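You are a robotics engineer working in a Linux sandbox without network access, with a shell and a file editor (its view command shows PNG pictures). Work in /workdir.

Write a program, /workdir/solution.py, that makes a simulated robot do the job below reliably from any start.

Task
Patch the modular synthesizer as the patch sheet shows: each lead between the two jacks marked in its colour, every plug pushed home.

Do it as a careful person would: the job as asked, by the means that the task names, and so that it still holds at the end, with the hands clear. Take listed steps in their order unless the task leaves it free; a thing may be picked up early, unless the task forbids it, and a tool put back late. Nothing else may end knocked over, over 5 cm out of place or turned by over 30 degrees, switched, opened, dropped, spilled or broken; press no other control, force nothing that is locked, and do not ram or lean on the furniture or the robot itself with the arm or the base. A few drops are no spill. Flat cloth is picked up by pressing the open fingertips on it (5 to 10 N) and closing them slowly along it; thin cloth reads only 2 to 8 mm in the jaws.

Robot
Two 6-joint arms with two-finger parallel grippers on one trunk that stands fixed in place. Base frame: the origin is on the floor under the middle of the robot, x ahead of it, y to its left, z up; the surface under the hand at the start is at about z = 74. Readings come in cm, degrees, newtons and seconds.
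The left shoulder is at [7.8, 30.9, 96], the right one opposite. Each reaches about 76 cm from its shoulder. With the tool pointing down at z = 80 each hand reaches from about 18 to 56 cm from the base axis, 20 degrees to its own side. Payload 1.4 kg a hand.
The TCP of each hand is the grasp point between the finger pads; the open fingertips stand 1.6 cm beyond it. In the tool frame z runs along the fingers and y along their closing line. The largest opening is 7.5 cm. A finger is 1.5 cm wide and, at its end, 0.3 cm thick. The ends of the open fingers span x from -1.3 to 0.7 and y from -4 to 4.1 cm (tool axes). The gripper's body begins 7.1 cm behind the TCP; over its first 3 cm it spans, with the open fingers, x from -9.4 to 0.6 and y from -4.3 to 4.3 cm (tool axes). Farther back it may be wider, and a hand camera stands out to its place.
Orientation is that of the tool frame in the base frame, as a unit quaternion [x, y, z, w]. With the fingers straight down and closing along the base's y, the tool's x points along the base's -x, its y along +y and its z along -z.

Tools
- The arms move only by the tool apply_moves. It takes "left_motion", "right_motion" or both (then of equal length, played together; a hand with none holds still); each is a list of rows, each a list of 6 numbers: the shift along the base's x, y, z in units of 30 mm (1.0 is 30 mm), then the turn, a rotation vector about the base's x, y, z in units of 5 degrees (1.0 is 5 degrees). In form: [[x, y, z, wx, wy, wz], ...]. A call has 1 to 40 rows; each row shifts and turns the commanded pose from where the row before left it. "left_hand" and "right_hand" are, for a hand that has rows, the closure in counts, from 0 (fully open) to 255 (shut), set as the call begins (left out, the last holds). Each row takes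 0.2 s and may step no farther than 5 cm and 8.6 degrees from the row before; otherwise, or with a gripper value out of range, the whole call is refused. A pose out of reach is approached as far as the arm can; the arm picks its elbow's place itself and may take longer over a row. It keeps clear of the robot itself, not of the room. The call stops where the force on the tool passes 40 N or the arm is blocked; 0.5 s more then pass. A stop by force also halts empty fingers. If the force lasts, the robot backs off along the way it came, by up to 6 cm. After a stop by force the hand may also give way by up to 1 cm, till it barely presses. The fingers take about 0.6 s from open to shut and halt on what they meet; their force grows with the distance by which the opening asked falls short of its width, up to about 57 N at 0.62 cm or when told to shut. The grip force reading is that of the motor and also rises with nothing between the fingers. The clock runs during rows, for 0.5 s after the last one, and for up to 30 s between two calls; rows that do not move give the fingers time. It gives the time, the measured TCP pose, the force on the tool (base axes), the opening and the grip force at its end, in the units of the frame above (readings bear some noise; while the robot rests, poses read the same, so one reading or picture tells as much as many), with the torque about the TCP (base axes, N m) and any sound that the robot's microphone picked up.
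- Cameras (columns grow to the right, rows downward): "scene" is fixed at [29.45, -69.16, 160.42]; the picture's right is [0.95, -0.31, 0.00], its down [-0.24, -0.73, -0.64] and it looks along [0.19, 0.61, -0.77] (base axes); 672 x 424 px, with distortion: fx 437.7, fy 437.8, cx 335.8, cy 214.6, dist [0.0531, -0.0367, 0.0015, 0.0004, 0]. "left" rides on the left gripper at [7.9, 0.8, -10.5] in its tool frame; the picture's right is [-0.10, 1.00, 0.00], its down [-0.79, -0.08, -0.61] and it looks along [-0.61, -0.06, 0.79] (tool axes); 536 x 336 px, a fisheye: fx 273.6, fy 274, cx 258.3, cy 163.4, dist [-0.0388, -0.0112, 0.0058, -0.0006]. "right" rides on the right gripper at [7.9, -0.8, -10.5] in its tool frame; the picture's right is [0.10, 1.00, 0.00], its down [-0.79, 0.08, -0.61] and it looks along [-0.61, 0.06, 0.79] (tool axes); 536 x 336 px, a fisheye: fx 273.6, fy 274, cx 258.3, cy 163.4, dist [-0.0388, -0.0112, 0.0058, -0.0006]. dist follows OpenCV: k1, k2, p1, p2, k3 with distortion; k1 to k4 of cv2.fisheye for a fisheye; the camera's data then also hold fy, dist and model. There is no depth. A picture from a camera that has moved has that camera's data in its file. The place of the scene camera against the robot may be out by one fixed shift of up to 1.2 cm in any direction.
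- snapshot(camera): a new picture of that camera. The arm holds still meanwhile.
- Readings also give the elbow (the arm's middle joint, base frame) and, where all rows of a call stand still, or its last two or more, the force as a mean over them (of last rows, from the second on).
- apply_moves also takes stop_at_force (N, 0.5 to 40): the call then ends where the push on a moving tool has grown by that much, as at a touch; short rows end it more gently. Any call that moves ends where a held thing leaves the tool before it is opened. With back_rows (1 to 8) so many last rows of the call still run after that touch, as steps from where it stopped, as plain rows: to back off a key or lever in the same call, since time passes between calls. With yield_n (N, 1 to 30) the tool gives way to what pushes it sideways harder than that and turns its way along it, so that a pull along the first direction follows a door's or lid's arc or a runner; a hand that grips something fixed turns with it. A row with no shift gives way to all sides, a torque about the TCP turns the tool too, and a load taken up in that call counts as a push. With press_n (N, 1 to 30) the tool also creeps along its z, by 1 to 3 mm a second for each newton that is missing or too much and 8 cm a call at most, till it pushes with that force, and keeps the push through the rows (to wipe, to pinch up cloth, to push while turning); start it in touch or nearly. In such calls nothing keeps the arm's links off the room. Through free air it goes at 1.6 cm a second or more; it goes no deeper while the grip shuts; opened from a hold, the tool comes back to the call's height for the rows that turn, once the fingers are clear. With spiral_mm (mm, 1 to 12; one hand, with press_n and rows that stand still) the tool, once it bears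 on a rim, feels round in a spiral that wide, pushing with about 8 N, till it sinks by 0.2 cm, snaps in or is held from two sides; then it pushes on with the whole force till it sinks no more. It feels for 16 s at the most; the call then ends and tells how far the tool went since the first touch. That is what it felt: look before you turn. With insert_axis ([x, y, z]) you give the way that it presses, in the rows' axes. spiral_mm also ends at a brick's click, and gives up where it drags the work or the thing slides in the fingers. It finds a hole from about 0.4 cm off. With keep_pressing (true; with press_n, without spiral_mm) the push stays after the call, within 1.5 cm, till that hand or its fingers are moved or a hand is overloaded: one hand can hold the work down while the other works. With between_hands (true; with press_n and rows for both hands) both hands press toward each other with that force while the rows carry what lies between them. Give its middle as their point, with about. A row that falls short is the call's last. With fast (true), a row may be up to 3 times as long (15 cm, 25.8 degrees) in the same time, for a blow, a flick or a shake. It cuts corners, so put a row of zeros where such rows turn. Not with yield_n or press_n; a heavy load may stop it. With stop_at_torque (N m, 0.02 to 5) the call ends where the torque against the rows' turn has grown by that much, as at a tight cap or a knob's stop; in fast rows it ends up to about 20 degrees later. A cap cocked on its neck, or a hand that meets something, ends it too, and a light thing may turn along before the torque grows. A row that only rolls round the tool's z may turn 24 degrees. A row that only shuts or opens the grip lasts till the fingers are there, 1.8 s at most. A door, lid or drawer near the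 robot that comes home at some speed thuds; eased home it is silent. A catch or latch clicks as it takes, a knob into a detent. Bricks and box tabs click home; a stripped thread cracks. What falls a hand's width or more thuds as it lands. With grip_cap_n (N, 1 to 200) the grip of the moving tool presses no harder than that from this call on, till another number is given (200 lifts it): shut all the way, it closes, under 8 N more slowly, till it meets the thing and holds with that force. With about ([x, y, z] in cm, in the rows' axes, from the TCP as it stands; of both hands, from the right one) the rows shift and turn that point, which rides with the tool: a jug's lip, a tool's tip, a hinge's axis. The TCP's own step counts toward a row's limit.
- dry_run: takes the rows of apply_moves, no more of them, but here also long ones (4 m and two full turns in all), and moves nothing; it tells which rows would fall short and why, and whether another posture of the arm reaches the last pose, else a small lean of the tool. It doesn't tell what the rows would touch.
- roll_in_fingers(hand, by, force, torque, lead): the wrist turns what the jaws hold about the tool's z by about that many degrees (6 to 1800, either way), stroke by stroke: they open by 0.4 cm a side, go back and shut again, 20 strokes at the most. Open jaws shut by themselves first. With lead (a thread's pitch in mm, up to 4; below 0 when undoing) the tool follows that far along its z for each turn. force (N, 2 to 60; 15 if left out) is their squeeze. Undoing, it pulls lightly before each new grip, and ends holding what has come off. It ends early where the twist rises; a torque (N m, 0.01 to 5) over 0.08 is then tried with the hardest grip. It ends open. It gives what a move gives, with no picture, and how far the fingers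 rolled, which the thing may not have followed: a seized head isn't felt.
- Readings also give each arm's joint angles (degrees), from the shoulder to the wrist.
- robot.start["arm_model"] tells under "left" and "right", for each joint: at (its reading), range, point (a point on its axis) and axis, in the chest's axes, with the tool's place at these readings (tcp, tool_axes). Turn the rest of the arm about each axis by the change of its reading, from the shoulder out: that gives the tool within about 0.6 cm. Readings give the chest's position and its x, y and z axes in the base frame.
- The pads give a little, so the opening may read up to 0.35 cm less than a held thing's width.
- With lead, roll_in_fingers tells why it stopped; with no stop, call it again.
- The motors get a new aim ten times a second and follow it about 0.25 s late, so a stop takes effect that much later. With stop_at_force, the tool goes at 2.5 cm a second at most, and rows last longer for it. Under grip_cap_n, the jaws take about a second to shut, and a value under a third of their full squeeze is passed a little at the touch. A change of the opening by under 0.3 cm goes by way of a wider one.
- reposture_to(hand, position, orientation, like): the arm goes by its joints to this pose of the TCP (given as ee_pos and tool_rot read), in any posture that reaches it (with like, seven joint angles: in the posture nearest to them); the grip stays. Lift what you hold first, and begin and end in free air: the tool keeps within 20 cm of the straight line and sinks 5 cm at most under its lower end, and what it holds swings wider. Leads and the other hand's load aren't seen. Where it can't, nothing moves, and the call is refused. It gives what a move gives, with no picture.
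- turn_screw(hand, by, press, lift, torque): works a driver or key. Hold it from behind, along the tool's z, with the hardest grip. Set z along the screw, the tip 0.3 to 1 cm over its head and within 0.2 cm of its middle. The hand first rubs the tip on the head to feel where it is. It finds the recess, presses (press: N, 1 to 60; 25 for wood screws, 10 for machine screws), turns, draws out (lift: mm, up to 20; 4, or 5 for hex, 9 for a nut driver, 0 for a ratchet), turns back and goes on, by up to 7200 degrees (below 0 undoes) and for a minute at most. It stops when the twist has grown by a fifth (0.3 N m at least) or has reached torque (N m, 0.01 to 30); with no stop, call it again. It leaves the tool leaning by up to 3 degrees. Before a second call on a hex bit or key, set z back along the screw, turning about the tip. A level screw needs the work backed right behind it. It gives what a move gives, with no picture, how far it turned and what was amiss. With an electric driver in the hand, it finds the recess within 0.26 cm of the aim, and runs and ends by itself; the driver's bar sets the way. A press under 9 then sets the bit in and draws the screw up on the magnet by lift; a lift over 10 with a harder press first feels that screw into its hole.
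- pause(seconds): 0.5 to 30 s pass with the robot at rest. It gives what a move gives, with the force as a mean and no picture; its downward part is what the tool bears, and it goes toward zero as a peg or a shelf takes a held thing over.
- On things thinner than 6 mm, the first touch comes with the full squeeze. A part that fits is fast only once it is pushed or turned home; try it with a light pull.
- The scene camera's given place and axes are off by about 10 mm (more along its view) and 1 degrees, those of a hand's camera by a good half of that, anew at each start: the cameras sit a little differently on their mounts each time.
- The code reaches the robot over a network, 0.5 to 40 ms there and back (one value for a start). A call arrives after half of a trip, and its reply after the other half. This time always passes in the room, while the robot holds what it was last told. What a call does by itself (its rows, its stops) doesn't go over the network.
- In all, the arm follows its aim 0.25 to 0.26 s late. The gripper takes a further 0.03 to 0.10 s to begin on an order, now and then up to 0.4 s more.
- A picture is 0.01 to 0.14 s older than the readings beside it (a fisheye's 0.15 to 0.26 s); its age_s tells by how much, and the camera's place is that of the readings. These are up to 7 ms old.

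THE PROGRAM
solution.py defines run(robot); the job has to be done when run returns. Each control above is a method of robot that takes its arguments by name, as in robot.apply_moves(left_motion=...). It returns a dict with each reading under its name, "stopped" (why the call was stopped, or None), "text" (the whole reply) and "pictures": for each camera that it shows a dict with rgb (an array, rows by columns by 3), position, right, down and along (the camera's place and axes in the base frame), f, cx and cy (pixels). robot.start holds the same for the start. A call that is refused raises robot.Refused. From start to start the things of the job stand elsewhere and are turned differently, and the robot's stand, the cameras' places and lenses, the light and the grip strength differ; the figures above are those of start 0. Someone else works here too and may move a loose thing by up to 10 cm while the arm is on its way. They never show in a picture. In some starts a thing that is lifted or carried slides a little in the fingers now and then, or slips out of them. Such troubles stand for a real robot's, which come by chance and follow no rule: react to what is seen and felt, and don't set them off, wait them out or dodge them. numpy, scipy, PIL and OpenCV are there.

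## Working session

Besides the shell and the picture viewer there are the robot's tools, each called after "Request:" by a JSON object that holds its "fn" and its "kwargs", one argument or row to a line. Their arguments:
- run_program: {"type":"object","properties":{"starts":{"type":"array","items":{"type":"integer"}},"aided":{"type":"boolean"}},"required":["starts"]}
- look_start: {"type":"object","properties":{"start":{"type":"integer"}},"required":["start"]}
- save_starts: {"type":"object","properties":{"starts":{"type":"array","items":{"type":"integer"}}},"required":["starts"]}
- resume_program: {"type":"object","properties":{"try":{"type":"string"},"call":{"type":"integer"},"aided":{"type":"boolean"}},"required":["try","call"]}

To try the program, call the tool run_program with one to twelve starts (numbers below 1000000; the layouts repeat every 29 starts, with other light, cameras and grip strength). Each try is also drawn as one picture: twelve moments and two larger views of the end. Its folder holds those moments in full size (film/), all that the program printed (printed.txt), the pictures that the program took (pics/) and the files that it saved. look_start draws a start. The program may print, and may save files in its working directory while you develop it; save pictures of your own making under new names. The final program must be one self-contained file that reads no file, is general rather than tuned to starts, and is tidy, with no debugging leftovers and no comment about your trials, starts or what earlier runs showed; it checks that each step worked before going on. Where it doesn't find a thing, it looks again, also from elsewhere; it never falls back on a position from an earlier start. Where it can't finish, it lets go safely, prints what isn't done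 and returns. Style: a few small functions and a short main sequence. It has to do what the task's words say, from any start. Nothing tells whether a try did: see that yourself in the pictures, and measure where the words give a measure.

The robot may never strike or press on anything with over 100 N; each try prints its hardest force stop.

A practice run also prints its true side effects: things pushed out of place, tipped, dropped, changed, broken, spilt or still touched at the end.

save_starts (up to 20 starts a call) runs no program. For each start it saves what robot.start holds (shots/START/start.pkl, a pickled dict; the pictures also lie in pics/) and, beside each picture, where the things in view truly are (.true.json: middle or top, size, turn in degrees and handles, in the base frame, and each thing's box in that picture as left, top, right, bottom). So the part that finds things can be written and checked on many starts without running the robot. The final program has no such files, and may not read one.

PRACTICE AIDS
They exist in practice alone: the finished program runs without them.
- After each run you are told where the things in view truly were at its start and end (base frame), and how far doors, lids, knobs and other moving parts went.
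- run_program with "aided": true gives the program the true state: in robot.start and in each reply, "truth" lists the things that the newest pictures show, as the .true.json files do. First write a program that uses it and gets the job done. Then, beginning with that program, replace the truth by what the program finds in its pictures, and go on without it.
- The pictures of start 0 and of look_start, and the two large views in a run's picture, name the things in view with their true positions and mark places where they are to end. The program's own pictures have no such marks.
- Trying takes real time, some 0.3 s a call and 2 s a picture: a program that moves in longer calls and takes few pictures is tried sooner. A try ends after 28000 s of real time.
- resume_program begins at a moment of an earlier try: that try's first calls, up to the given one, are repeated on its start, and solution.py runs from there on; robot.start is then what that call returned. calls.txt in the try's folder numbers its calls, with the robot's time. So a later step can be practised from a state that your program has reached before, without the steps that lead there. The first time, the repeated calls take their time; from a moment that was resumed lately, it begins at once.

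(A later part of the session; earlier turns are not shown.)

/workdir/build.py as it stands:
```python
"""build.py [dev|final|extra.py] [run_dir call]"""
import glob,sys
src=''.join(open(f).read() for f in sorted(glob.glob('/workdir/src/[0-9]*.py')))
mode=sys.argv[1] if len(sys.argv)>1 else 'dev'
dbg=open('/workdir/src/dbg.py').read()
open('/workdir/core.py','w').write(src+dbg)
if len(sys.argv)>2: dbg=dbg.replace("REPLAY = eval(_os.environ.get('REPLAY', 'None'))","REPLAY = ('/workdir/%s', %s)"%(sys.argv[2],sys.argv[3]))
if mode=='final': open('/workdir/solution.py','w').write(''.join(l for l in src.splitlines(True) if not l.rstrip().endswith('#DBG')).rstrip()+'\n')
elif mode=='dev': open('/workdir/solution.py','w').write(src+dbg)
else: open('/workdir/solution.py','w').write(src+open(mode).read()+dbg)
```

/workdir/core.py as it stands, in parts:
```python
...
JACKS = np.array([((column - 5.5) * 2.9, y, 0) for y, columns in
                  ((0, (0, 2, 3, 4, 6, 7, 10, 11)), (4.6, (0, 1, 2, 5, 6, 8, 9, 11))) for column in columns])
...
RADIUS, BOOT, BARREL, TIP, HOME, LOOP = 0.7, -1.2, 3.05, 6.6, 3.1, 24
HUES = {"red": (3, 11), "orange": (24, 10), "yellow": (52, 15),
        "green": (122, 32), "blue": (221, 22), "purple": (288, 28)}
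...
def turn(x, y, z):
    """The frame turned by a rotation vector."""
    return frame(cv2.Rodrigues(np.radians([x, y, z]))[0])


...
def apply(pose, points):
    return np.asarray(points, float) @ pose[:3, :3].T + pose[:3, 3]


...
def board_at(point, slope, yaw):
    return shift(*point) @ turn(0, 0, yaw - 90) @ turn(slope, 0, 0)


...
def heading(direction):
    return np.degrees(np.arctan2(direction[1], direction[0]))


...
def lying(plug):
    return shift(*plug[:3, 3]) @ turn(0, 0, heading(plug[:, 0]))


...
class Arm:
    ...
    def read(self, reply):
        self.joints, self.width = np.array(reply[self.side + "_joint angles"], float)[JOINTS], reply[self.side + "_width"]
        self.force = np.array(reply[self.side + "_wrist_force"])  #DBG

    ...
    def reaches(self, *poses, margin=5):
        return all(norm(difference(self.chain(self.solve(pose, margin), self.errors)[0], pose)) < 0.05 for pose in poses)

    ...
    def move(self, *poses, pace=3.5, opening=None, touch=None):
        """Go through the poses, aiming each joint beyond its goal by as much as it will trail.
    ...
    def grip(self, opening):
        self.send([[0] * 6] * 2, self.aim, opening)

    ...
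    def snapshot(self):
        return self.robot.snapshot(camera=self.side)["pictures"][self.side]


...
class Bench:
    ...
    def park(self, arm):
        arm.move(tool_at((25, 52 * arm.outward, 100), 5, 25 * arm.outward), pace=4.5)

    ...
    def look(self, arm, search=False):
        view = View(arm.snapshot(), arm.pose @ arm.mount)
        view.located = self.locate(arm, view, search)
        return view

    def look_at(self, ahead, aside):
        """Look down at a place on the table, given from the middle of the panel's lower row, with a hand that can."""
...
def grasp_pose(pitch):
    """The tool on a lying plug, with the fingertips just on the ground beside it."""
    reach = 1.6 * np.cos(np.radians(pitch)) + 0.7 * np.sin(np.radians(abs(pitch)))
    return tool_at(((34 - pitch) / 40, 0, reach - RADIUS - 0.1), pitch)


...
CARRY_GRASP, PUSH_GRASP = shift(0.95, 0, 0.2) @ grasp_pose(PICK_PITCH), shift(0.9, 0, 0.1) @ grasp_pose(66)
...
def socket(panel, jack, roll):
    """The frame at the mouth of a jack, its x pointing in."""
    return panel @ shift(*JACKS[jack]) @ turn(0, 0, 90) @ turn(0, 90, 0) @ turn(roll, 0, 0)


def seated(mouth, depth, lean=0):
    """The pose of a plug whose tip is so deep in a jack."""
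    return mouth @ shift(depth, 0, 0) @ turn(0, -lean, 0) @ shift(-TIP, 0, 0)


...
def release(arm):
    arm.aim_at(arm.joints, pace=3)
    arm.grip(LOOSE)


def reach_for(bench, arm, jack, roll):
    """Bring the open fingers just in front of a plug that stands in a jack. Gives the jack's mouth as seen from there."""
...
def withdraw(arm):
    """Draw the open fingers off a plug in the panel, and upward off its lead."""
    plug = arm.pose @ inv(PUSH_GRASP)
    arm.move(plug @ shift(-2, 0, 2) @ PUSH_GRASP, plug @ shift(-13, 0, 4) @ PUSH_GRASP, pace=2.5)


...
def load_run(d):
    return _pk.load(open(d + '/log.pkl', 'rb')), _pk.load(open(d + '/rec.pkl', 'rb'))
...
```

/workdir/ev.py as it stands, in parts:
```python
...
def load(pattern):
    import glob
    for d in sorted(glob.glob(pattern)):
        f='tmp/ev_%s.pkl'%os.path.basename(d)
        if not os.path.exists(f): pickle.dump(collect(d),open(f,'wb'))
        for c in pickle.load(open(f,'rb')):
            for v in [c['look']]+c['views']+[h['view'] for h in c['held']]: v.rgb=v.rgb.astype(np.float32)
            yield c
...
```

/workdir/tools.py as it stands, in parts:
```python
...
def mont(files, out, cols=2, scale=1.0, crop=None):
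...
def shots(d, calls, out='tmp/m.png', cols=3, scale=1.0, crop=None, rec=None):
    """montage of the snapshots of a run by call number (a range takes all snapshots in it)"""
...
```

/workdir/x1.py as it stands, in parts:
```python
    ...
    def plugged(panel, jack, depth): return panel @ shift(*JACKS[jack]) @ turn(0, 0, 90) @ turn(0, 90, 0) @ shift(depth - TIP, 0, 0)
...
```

View /workdir/tmp/m.png

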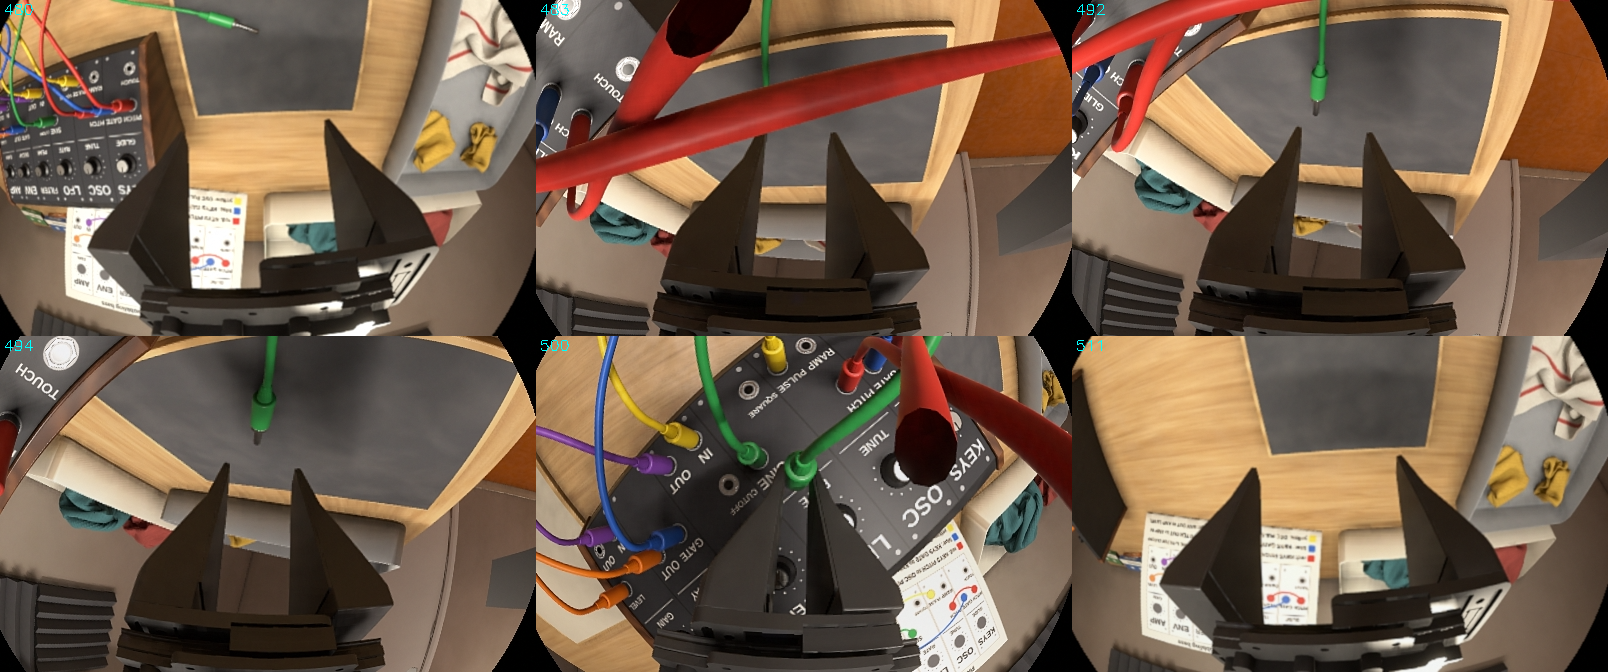

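```bash
cd /workdir
cat t37.py; python3 t37.py runs/024_start{31,71} runs/023_start{31,35,42}; python3 -c "
from tools import *
import glob
mont([sorted(glob.glob('runs/024_start%d/film/*'%s))[-1] for s in (31,71)],'tmp/m.png',2,scale=1.15)"; grep -h "twist" runs/024_start{31,71}/dbg.txt | sed 's/np.float64//g' | cut -c1-150
```

```text
"""loops at the end of a run: reach in front of the lower row and heights"""
from core import *
import sys
for d in sys.argv[1:]:
    log,rec=load_run(d); panel=[l[2]['panel'] for l in log if l[0]=='panel'][-1]; last={}
    for l in log:
        if l[0]=='truth':
            for t in l[2]:
                if 'lead' in t['name']: last[t['name'].split()[0]]=(l[1],t)
    print(d,'x %.1f'%panel[0,3])
    for c,(n,t) in last.items(): C=np.array(t['corners']); print('  ',c,n,'/',len(rec),'minx %.1f'%C[:,0].min(),'z',C[:,2],'top',t['top_z'])
runs/024_start31 x 30.6
   red 508 / 509 minx 13.5 z [88.  86.4 86.4 86.6] top 89.5
   blue 508 / 509 minx 16.7 z [86.4 86.4 90.1 90.3] top 90.4
   yellow 508 / 509 minx 16.3 z [83.8 83.8 82.1 84.2] top 86.4
   green 508 / 509 minx 13.2 z [86.4 86.4 88.7 89.6] top 90.0
   purple 508 / 509 minx 16.2 z [80.2 83.8 83.8 82.2] top 86.2
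   orange 508 / 509 minx 16.7 z [83.3 86.4 86.4 85.6] top 89.3
runs/024_start71 x 36.7
   red 397 / 398 minx 19.0 z [87.4 86.4 86.4 86.6] top 89.2
   blue 397 / 398 minx 22.5 z [88.4 86.4 86.4 88.3] top 88.7
   yellow 397 / 398 minx 15.7 z [89.2 83.8 83.7 87.9] top 89.3
   green 397 / 398 minx 18.6 z [87.7 86.4 86.4 87. ] top 89.3
   purple 397 / 398 minx 16.5 z [84.7 83.7 83.8 86. ] top 87.0
   orange 397 / 398 minx 19.0 z [86.4 86.4 86.4 87. ] top 89.0
runs/023_start31 x 30.6
   red 412 / 413 minx 13.8 z [86.4 86.4 86.1 87.4] top 89.5
   blue 412 / 413 minx 16.9 z [86.4 86.4 91.  91. ] top 91.2
   yellow 412 / 413 minx 9.7 z [83.8 83.7 86.9 88.4] top 88.6
   green 412 / 413 minx 12.5 z [91.6 86.6 86.4 91.6] top 91.6
   purple 412 / 413 minx 9.2 z [83.7 83.8 88.1 86.7] top 88.1
   orange 412 / 413 minx 12.0 z [86.4 86.4 87.4 86.2] top 89.2
runs/023_start35 x 32.8
   red 443 / 444 minx 16.4 z [88.4 86.4 86.4 87.1] top 89.5
   blue 443 / 444 minx 19.1 z [86.4 86.4 89.1 89. ] top 89.1
   yellow 443 / 444 minx 12.4 z [83.8 83.7 88.4 89.6] top 89.7
   green 443 / 444 minx 15.9 z [86.4 86.4 88.6 90.1] top 90.4
   purple 443 / 444 minx 11.5 z [83.7 83.8 88.5 87.1] top 88.7
   orange 443 / 444 minx 14.3 z [86.4 86.4 88.8 87.7] top 89.5
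runs/023_start42 x 36.6
   red 400 / 401 minx 19.0 z [88.4 86.4 86.4 87.4] top 89.5
   blue 400 / 401 minx 22.5 z [88.8 86.4 86.4 88.7] top 89.0
   yellow 400 / 401 minx 15.6 z [88.3 83.8 83.7 87.2] top 88.6
   green 400 / 401 minx 18.8 z [86.4 86.4 88.7 89.4] top 89.8
   purple 400 / 401 minx 15.9 z [86.8 83.7 83.8 88.3] top 88.4
   orange 400 / 401 minx 19.1 z [87.7 86.4 86.4 88.2] top 89.4
[81] twist left [(10.0), (-0.0), (-10.0), (-20.0), (-30.0), (-40.0), (-50.0)] 177.14
[84]   twisted 1.31 [ 0.04 -0.03 -0.03  0.28  0.32  0.5 ] [ 5.2 -3.  -1.1]
[90]   twisted 1.29 [-0.04 -0.05 -0.11  0.06 -0.08  0.18] [ 4.4 -1.4  0.8]
[96]   twisted 1.28 [-0.09 -0.01  0.02 -0.07 -0.31  0.37] [ 5.4 -2.  -1.3]
[163] twist left [(-10.0), (0.0), (10.0), (20.0), (30.0), (40.0), (50.0)] 186.54
[166]   twisted 1.30 [ 0.09  0.04 -0.23  0.08  0.32 -0.28] [-3.3  6.3  1.9]
[172]   twisted 1.31 [ 0.22  0.01 -0.11  0.16  0.47 -0.53] [-2.3  6.2 -0.6]
[178]   twisted 1.30 [ 0.2   0.04 -0.11  0.35  0.63 -0.18] [-4.3  7.1 -0.5]
[217] relay right margin 0.30 along 0 yaw 0 roll 0 pitch -15 twist 0 [ 37.04 -14.27  75.6 ] -4.65
[231] relay left margin 0.30 along 0 yaw 0 roll 0 pitch 20 twist 0 [ 37.04 -14.27  75.6 ] -4.65
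[264] twist left [(-10.0), (0.0), (10.0), (20.0), (30.0), (40.0), (50.0)] 57.53
[267]   twisted 1.30 [ 0.07  0.01 -0.13  0.03  0.3  -0.34] [ 4.5 -2.6  0.9]
[330] twist left [(-10.0), (0.0), (10.0), (20.0), (30.0), (40.0), (50.0)] 117.76
[333]   twisted 1.27 [-0.07  0.05 -0.23  0.09  0.07 -0.48] [-5.3  8.7 -0.8]
[339]   twisted 1.27 [ 0.31  0.03  0.01  0.06  0.93 -0.28] [-3.5  9.2 -0.1]
[399] twist left [(20.0), (10.0), (-0.0), (-10.0), (-20.0)] 96.61
[402]   twisted 1.30 [-0.04 -0.03 -0.01  0.27  0.21  0.47] [ 6.5 -1.2  0.5]
[408]   twisted 1.29 [ 0.09 -0.02  0.15 -0.06  0.14  0.46] [ 6.1 -0.6 -0.4]
[414]   twisted 1.31 [-0.03 -0.05  0.11 -0.32 -0.03  0.54] [ 6.4 -2.  -0.1]
[484] twist left [(20.0), (10.0), (-0.0), (-10.0), (-20.0)] 110.34
[487]   twisted 1.28 [ 0.09  0.01  0.1   0.06 -0.07  0.48] [ 3.4 -2.4  0.1]
[493]   twisted 1.28 [-0.08 -0.03 -0.12  0.1  -0.05  0.29] [ 3.7 -3.1  1.5]
[499]   twisted 1.28 [-0.04 -0.   -0.09  0.25 -0.1   0.32] [ 4.9 -2.7  1.9]
[67] twist left [(10.0), (-0.0), (-10.0), (-20.0), (-30.0), (-40.0), (-50.0)] 118.95
[70]   twisted 1.31 [ 0.2  -0.1   0.02 -0.1   0.16  0.63] [ 5.  -0.3 -3.3]
[76]   twisted 1.31 [-0.08 -0.09 -0.04 -0.12 -0.25  0.43] [ 5.9 -0.3 -1.3]
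[147] twist left [(-10.0), (0.0), (10.0), (20.0), (30.0), (40.0), (50.0)] 117.18
[150]   twisted 1.29 [-0.24  0.01 -0.02 -0.39 -0.62 -0.66] [ 1.  -0.5  3.7]
[156]   twisted 1.31 [ 0.06  0.05  0.01 -0.12  0.24 -0.16] [0.4 0.8 3. ]
```

View /workdir/runs/024_start31/film.png

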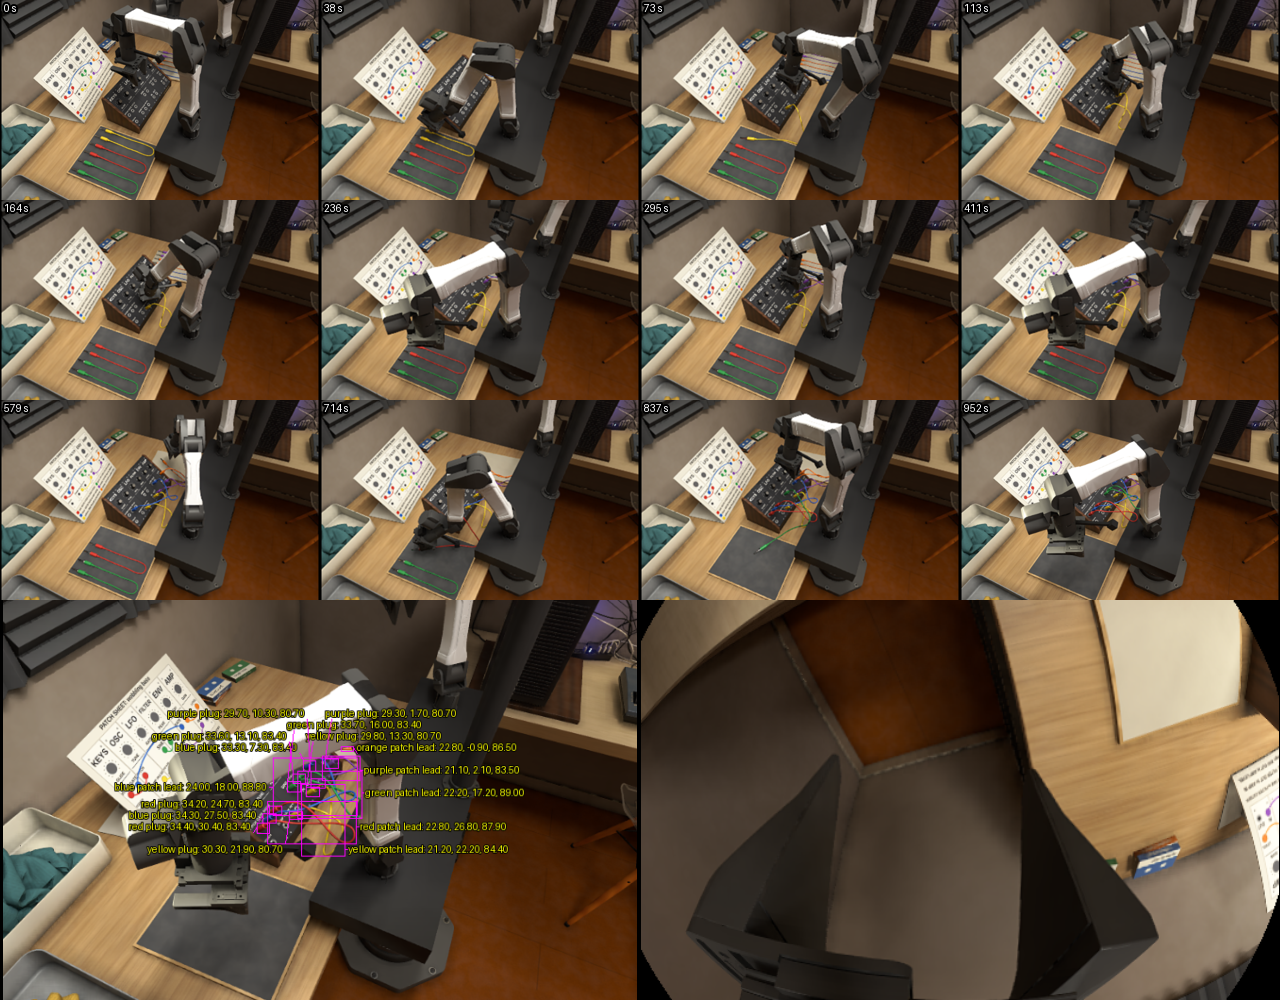

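```bash
cd /workdir
sed -n '76,82p' runs/024_start31/calls.txt | cut -c1-150; grep -n "^\[\(78\|79\|80\|81\)\]" runs/024_start31/dbg.txt | cut -c1-90; cat > x7.py <<'E'

class Done(BaseException): pass
def report(bench, tag):
    r = bench.busy.robot.snapshot(camera="scene")
    for t in r.get('truth', []):
        if 'lead' in t['name'] and t['name'].split()[0] in bench.plugged.values():
            C = np.array(t['corners']); dbg("LOOP", tag, t['name'].split()[0], np.array(t['centre']), 'minx', C[:, 0].min(), 'z', C[:, 2], 'top', t['top_z'])
def raise_loop(bench, first, last):
    span = JACKS[first] - JACKS[last]
    crowded = any(norm(JACKS[jack] - JACKS[last] - 2.9 * np.sign(span)) < 1 for jack in bench.plugged)
    rolls = np.sign(span[0]) * (np.arange(-20, 21, 10) if crowded else np.arange(-10, 51, 10))[::-1]
    options = [(arm, [roll for roll in rolls if arm.reaches(seated(socket(bench.panel, last, roll), HOME) @ PUSH_GRASP)])
               for arm in (bench.busy, *bench.arms)]
    arm, rolls = max(options, key=lambda option: len(option[1]))
    twist = 300 if last < 5 else 180
    report(bench, 0)
    mouth = reach_for(bench, arm, last, rolls[0])
    stroke = [seated(mouth, HOME) @ turn(roll - rolls[0], 0, 0) @ PUSH_GRASP for roll in rolls]
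    way_back, done = stroke[:1], 0
    while twist > 15:
        poses = stroke[:round(twist / 10) + 1]
        arm.move(*way_back, pace=1.5)
        arm.grip(0)
        arm.move(*poses[1:], touch=1.5)
        release(arm)
        twist, way_back, done = twist - 10 * (len(poses) - 1), poses[::-1], done + 10 * (len(poses) - 1)
        report(bench, done)
        arm.robot.snapshot(camera=arm.side)
    withdraw(arm)
    report(bench, 'end')
    if last >= 5:
        bench.look_at(-2, 0); bench.park(arm); report(bench, 'parked')
        raise Done()
_run0 = run
def run(robot):
    with suppress(Done): _run0(robot)
E
python3 build.py x7.py runs/024_start31 79
```

```text
76 126.9 s apply_moves
77 128.3 s apply_moves
78 129.8 s apply_moves
79 132.5 s apply_moves
80 135.5 s apply_moves
81 135.6 s snapshot
82 137.4 s apply_moves
153:[78] HOME yellow 4
154:[79]   move left 9 [25.16 13.51 96.16] err [-0.1   0.07  0.22] [ 0.03 -0.23  0.26] dq 
155:[80]   move left 10 [29.11 12.38 87.09] err [-0.1  -0.14  0.02] [-0.01  0.49 -0.02] dq
156:[81]   marks 26
157:[81]   errors left [ 1.76 -0.06  0.7  -0.48  0.53  2.17  0.83  0.54  0.29] miss [-0.07
158:[81] reach_for True
159:[81] twist left [np.float64(10.0), np.float64(-0.0), np.float64(-10.0), np.float64(-20
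```

Request:
{"fn": "resume_program", "kwargs": {
  "try": "024_start31",
  "call": 79,
  "aided": true
}}

```text
start 31: the program ran to its end; ended at 389 s after 131 calls; force stops 0; side effects: sy yellow is still touched; sy purple is still touched; picture: runs/025_start31/film.png
truly, at the start (base frame, cm): red patch lead middle [28.2, 48.4, 75.2]; red plug middle [42.7, 51.1, 75.6], turned -88.0 degrees; red plug middle [42.9, 46.9, 75.6], turned -88.0 degrees; blue patch lead middle [26.8, -12.9, 75.2]; blue plug middle [41.1, -9.3, 75.6], turned -84.0 degrees; blue plug middle [41.5, -13.5, 75.6], turned -84.0 degrees; yellow patch lead middle [28.5, 40.0, 75.2]; yellow plug middle [43.0, 42.7, 75.6], turned -88.0 degrees; yellow plug middle [43.2, 38.5, 75.6], turned -88.0 degrees; green patch lead middle [27.9, 56.8, 75.2]; green plug middle [42.4, 59.5, 75.6], turned -88.0 degrees; green plug middle [42.6, 55.3, 75.6], turned -88.0 degrees; purple patch lead middle [28.4, -29.6, 75.2]; purple plug middle [42.8, -26.1, 75.6], turned -84.0 degrees; purple plug middle [43.2, -30.2, 75.6], turned -84.0 degrees; orange patch lead middle [27.6, -21.3, 75.2]
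truly, at the end (base frame, cm): red patch lead middle [28.2, 48.4, 75.2]; red plug middle [42.7, 51.1, 75.6], turned -88.0 degrees; red plug middle [42.9, 46.9, 75.6], turned -88.0 degrees; blue patch lead middle [26.8, -12.9, 75.2]; blue plug middle [41.1, -9.3, 75.6], turned -84.0 degrees; blue plug middle [41.5, -13.5, 75.6], turned -84.0 degrees; yellow patch lead middle [21.5, 22.5, 86.3]; yellow plug middle [29.8, 13.3, 80.7], turned 11.0 degrees; yellow plug middle [30.3, 21.9, 80.7], turned -89.0 degrees; green patch lead middle [27.9, 56.8, 75.2]; green plug middle [42.4, 59.5, 75.6], turned -88.0 degrees; green plug middle [42.6, 55.3, 75.6], turned -88.0 degrees; purple patch lead middle [21.8, 0.9, 84.9]; purple plug middle [29.3, 1.7, 80.7], turned -98.0 degrees; purple plug middle [29.7, 10.3, 80.7], turned 60.0 degrees; orange patch lead middle [27.6, -21.2, 75.2]
real time 704 s, cpu 18 s
```

```bash
cd /workdir; grep LOOP runs/025_start31/dbg.txt; python3 - <<'E'
from tools import *
import pickle
rec=pickle.load(open('runs/025_start31/rec.pkl','rb'))
N=[n for n in range(79,len(rec)) if rec[n][0]=='snapshot' and rec[n][1]['camera']=='scene']
print(N); shots('runs/025_start31',N,cols=5,scale=1.6,crop=(240,130,430,330),rec=rec)
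E
```

```text
[80] LOOP 0 yellow [21.5 22.9 84.7] minx 16.20 z [83.7 83.7 82.9 83.7] top 86.10
[88] LOOP 60 yellow [21.8 23.  85. ] minx 16.30 z [83.8 83.8 83.1 83.7] top 86.70
[95] LOOP 120 yellow [22.  23.1 85.3] minx 16.30 z [83.8 83.8 83.3 83.7] top 87.10
[102] LOOP 180 yellow [21.9 23.  85.6] minx 16.30 z [83.7 83.8 84.  83.9] top 87.20
[109] LOOP 240 yellow [21.8 22.8 86. ] minx 16.20 z [83.7 83.8 85.7 83.9] top 87.70
[116] LOOP 300 yellow [21.5 22.5 86.3] minx 16.20 z [83.7 83.8 86.7 84. ] top 88.70
[119] LOOP end yellow [21.5 22.5 86.3] minx 16.20 z [83.7 83.8 86.7 84. ] top 88.70
[181] LOOP 0 yellow [21.5 22.5 86.3] minx 16.20 z [83.7 83.8 86.6 84. ] top 88.60
[181] LOOP 0 purple [21.1  1.4 84. ] minx 16.20 z [81.6 83.7 83.7 82. ] top 85.90
[189] LOOP 60 yellow [21.5 22.5 86.3] minx 16.20 z [83.7 83.8 86.6 84. ] top 88.60
[189] LOOP 60 purple [21.4  1.2 84.4] minx 16.20 z [81.7 83.8 85.1 82.1] top 86.60
[196] LOOP 120 yellow [21.5 22.5 86.3] minx 16.20 z [83.7 83.8 86.6 84. ] top 88.60
[196] LOOP 120 purple [21.7  1.  84.6] minx 16.20 z [81.8 83.7 84.2 82.1] top 87.00
[203] LOOP 180 yellow [21.5 22.5 86.3] minx 16.20 z [83.7 83.8 86.6 84. ] top 88.60
[203] LOOP 180 purple [21.8  0.9 84.9] minx 16.30 z [82.4 83.7 84.2 82.5] top 87.10
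[206] LOOP end yellow [21.5 22.5 86.3] minx 16.20 z [83.7 83.8 86.6 84. ] top 88.60
[206] LOOP end purple [21.8  0.9 84.9] minx 16.30 z [82.4 83.7 84.2 82.5] top 87.10
[210] LOOP parked yellow [21.5 22.5 86.3] minx 16.20 z [83.7 83.8 86.6 84. ] top 88.60
[210] LOOP parked purple [21.8  0.9 84.9] minx 16.30 z [82.4 83.7 84.2 82.5] top 87.10
[80, 88, 95, 102, 109, 116, 119, 181, 189, 196, 203, 206, 210]
```

View /workdir/tmp/m.png

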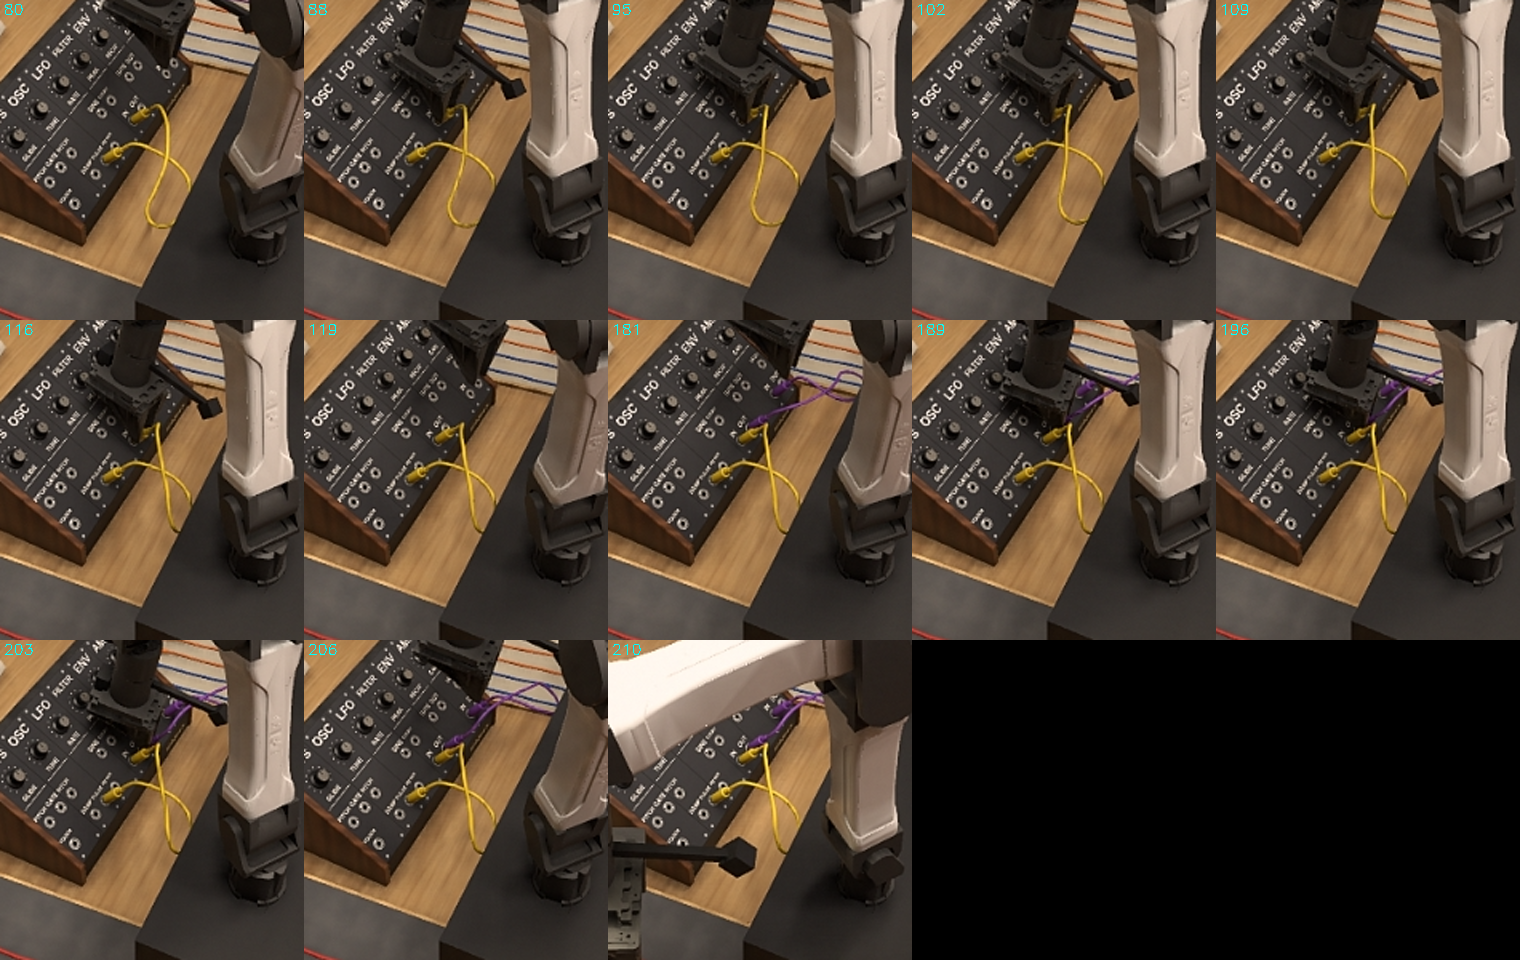

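```bash
cd /workdir
cat > t47.py <<'E'
"""camera place at each pick, and the loops' sideways extent then"""
from core import *
import sys,glob
for d in sorted(sum((glob.glob(p) for p in sys.argv[1:]),[])):
    log,rec=load_run(d); panel=[l[2]['panel'] for l in log if l[0]=='panel'][0]; L=inv(panel@inv(board_at((0,0,80),35,0)))
    lines=open(d+'/dbg.txt').read().split('\n'); homes=[(int(l[1:l.index(']')]),l.split()[2],int(l.split()[3])) for l in lines if '] HOME' in l]
    last={}; s=d[5:]+':'; prev=0
    for l in log:
        if l[0]=='truth':
            for t in l[2]:
                if 'lead' in t['name']: last[t['name'].split()[0]]=t
        if l[0]=='plug' and l[1]>prev+2 and l[1]<560:
            prev=l[1]; done=[c for c in HUES if sum(h[1]==c and h[0]<l[1] for h in homes)==2]
            if not done: continue
            A=np.vstack([apply(L,last[c]['corners']) for c in done])[:,1]; J=np.array([-JACKS[h[2],0] for h in homes if h[0]<l[1] and h[1] in done])
            p=L@lying(l[2]['plug']); cam=apply(p@grasp_pose(48),(8.5,0,-11.3)); look=apply(L@l[2]['tool'],(8.5,0,-11.3)); sg=np.sign(p[1,3])
            edge=(J*sg).max(); gap=min(cam[1]*sg,look[1]*sg)-edge
            if gap<7: s+=' %s@%d(%.0f,%.0f,h%.0f) cam %.0f/%.0f bulge %.0f;'%(l[2]['colour'][0],l[1],p[0,3],p[1,3],heading(p[:,0]),cam[1]*sg-edge,look[1]*sg-edge,(A*sg).max()-edge)
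    print(s)
E
python3 t47.py 'runs/021*' 'runs/023*' 'runs/024*'
```

```text
021_start29: b@185(2,-21,h-31) cam 1/10 bulge -0; b@198(1,-22,h-32) cam 2/5 bulge -0; r@264(-1,30,h41) cam 7/4 bulge 0; g@382(2,29,h55) cam 1/-3 bulge 0;
021_start30: b@184(6,-24,h-26) cam 4/7 bulge 1; r@240(-1,27,h40) cam 5/1 bulge -1; o@295(1,-29,h-35) cam 8/4 bulge 1; g@361(2,30,h58) cam 2/-4 bulge -1;
021_start32: b@161(3,-27,h-38) cam 5/3 bulge -0; o@278(-1,-31,h-44) cam 8/4 bulge -0; g@333(4,29,h50) cam 2/6 bulge 0;
021_start33: b@187(3,-22,h-30) cam 2/5 bulge -1; b@200(1,-22,h-41) cam -0/4 bulge -1; b@213(3,-23,h-33) cam 2/5 bulge -1; b@229(2,-24,h-31) cam 4/5 bulge -1; o@358(-1,-27,h-43) cam 4/2 bulge -1; g@411(1,29,h58) cam 1/-3 bulge 1;
023_start31: b@185(6,-25,h-32) cam 5/5 bulge -0; g@375(0,27,h58) cam -1/-4 bulge 0;
023_start35: b@214(4,-24,h-29) cam 4/6 bulge -0; g@408(-2,29,h61) cam 0/-4 bulge -0;
023_start36: b@178(2,-28,h-38) cam 6/3 bulge -1; b@243(2,-28,h-39) cam 6/2 bulge -1; g@435(-3,29,h69) cam 2/-2 bulge 1; g@442(-3,29,h69) cam 2/-2 bulge 1; g@454(-3,30,h71) cam 4/-1 bulge 1;
023_start42: b@200(0,-23,h-37) cam 1/2 bulge 0; o@319(-5,-27,h-45) cam 4/1 bulge 0; g@370(2,28,h53) cam 0/-3 bulge -0;
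023_start46: b@277(-3,-26,h-49) cam 2/-1 bulge 1; r@345(-3,28,h47) cam 4/0 bulge -1; o@421(-3,-33,h-60) cam 7/3 bulge 1; o@457(-8,-3,h35) cam -2/0 bulge 1; g@511(1,28,h58) cam -0/-3 bulge -1;
023_start68: b@347(2,-23,h-32) cam 2/5 bulge -1; o@507(1,-29,h-50) cam 5/2 bulge -1;
024_start31: b@219(6,-24,h-30) cam 4/8 bulge 8; g@449(-1,27,h62) cam -1/-5 bulge 0;
024_start46: b@163(-1,-24,h-38) cam 2/1 bulge 1; o@220(-3,-35,h-64) cam 9/6 bulge 1; o@259(-5,-18,h-25) cam -1/9 bulge 1; o@275(-3,-20,h-52) cam -5/5 bulge 1; o@292(-4,-23,h-66) cam -3/-7 bulge 1; o@371(-4,-23,h-37) cam 2/-2 bulge 1; g@498(-1,26,h57) cam -2/-5 bulge -1;
024_start56: b@159(2,-29,h-43) cam 6/3 bulge -0; g@345(-4,30,h72) cam 1/-4 bulge 0;
024_start65: b@185(3,-28,h-38) cam 6/3 bulge -1; b@214(3,-28,h-47) cam 4/2 bulge -1; r@318(-8,9,h-12) cam -1/0 bulge 1; g@532(-1,30,h62) cam 1/-3 bulge 1;
024_start71: b@199(4,-26,h-34) cam 5/3 bulge 0; g@369(1,29,h56) cam 1/-4 bulge -0;
024_start97: b@222(5,-25,h-34) cam 4/3 bulge -2; o@391(3,-31,h-46) cam 8/5 bulge -2; g@483(-3,26,h62) cam -3/-6 bulge 2; g@492(-3,26,h64) cam -3/-5 bulge 2;
```

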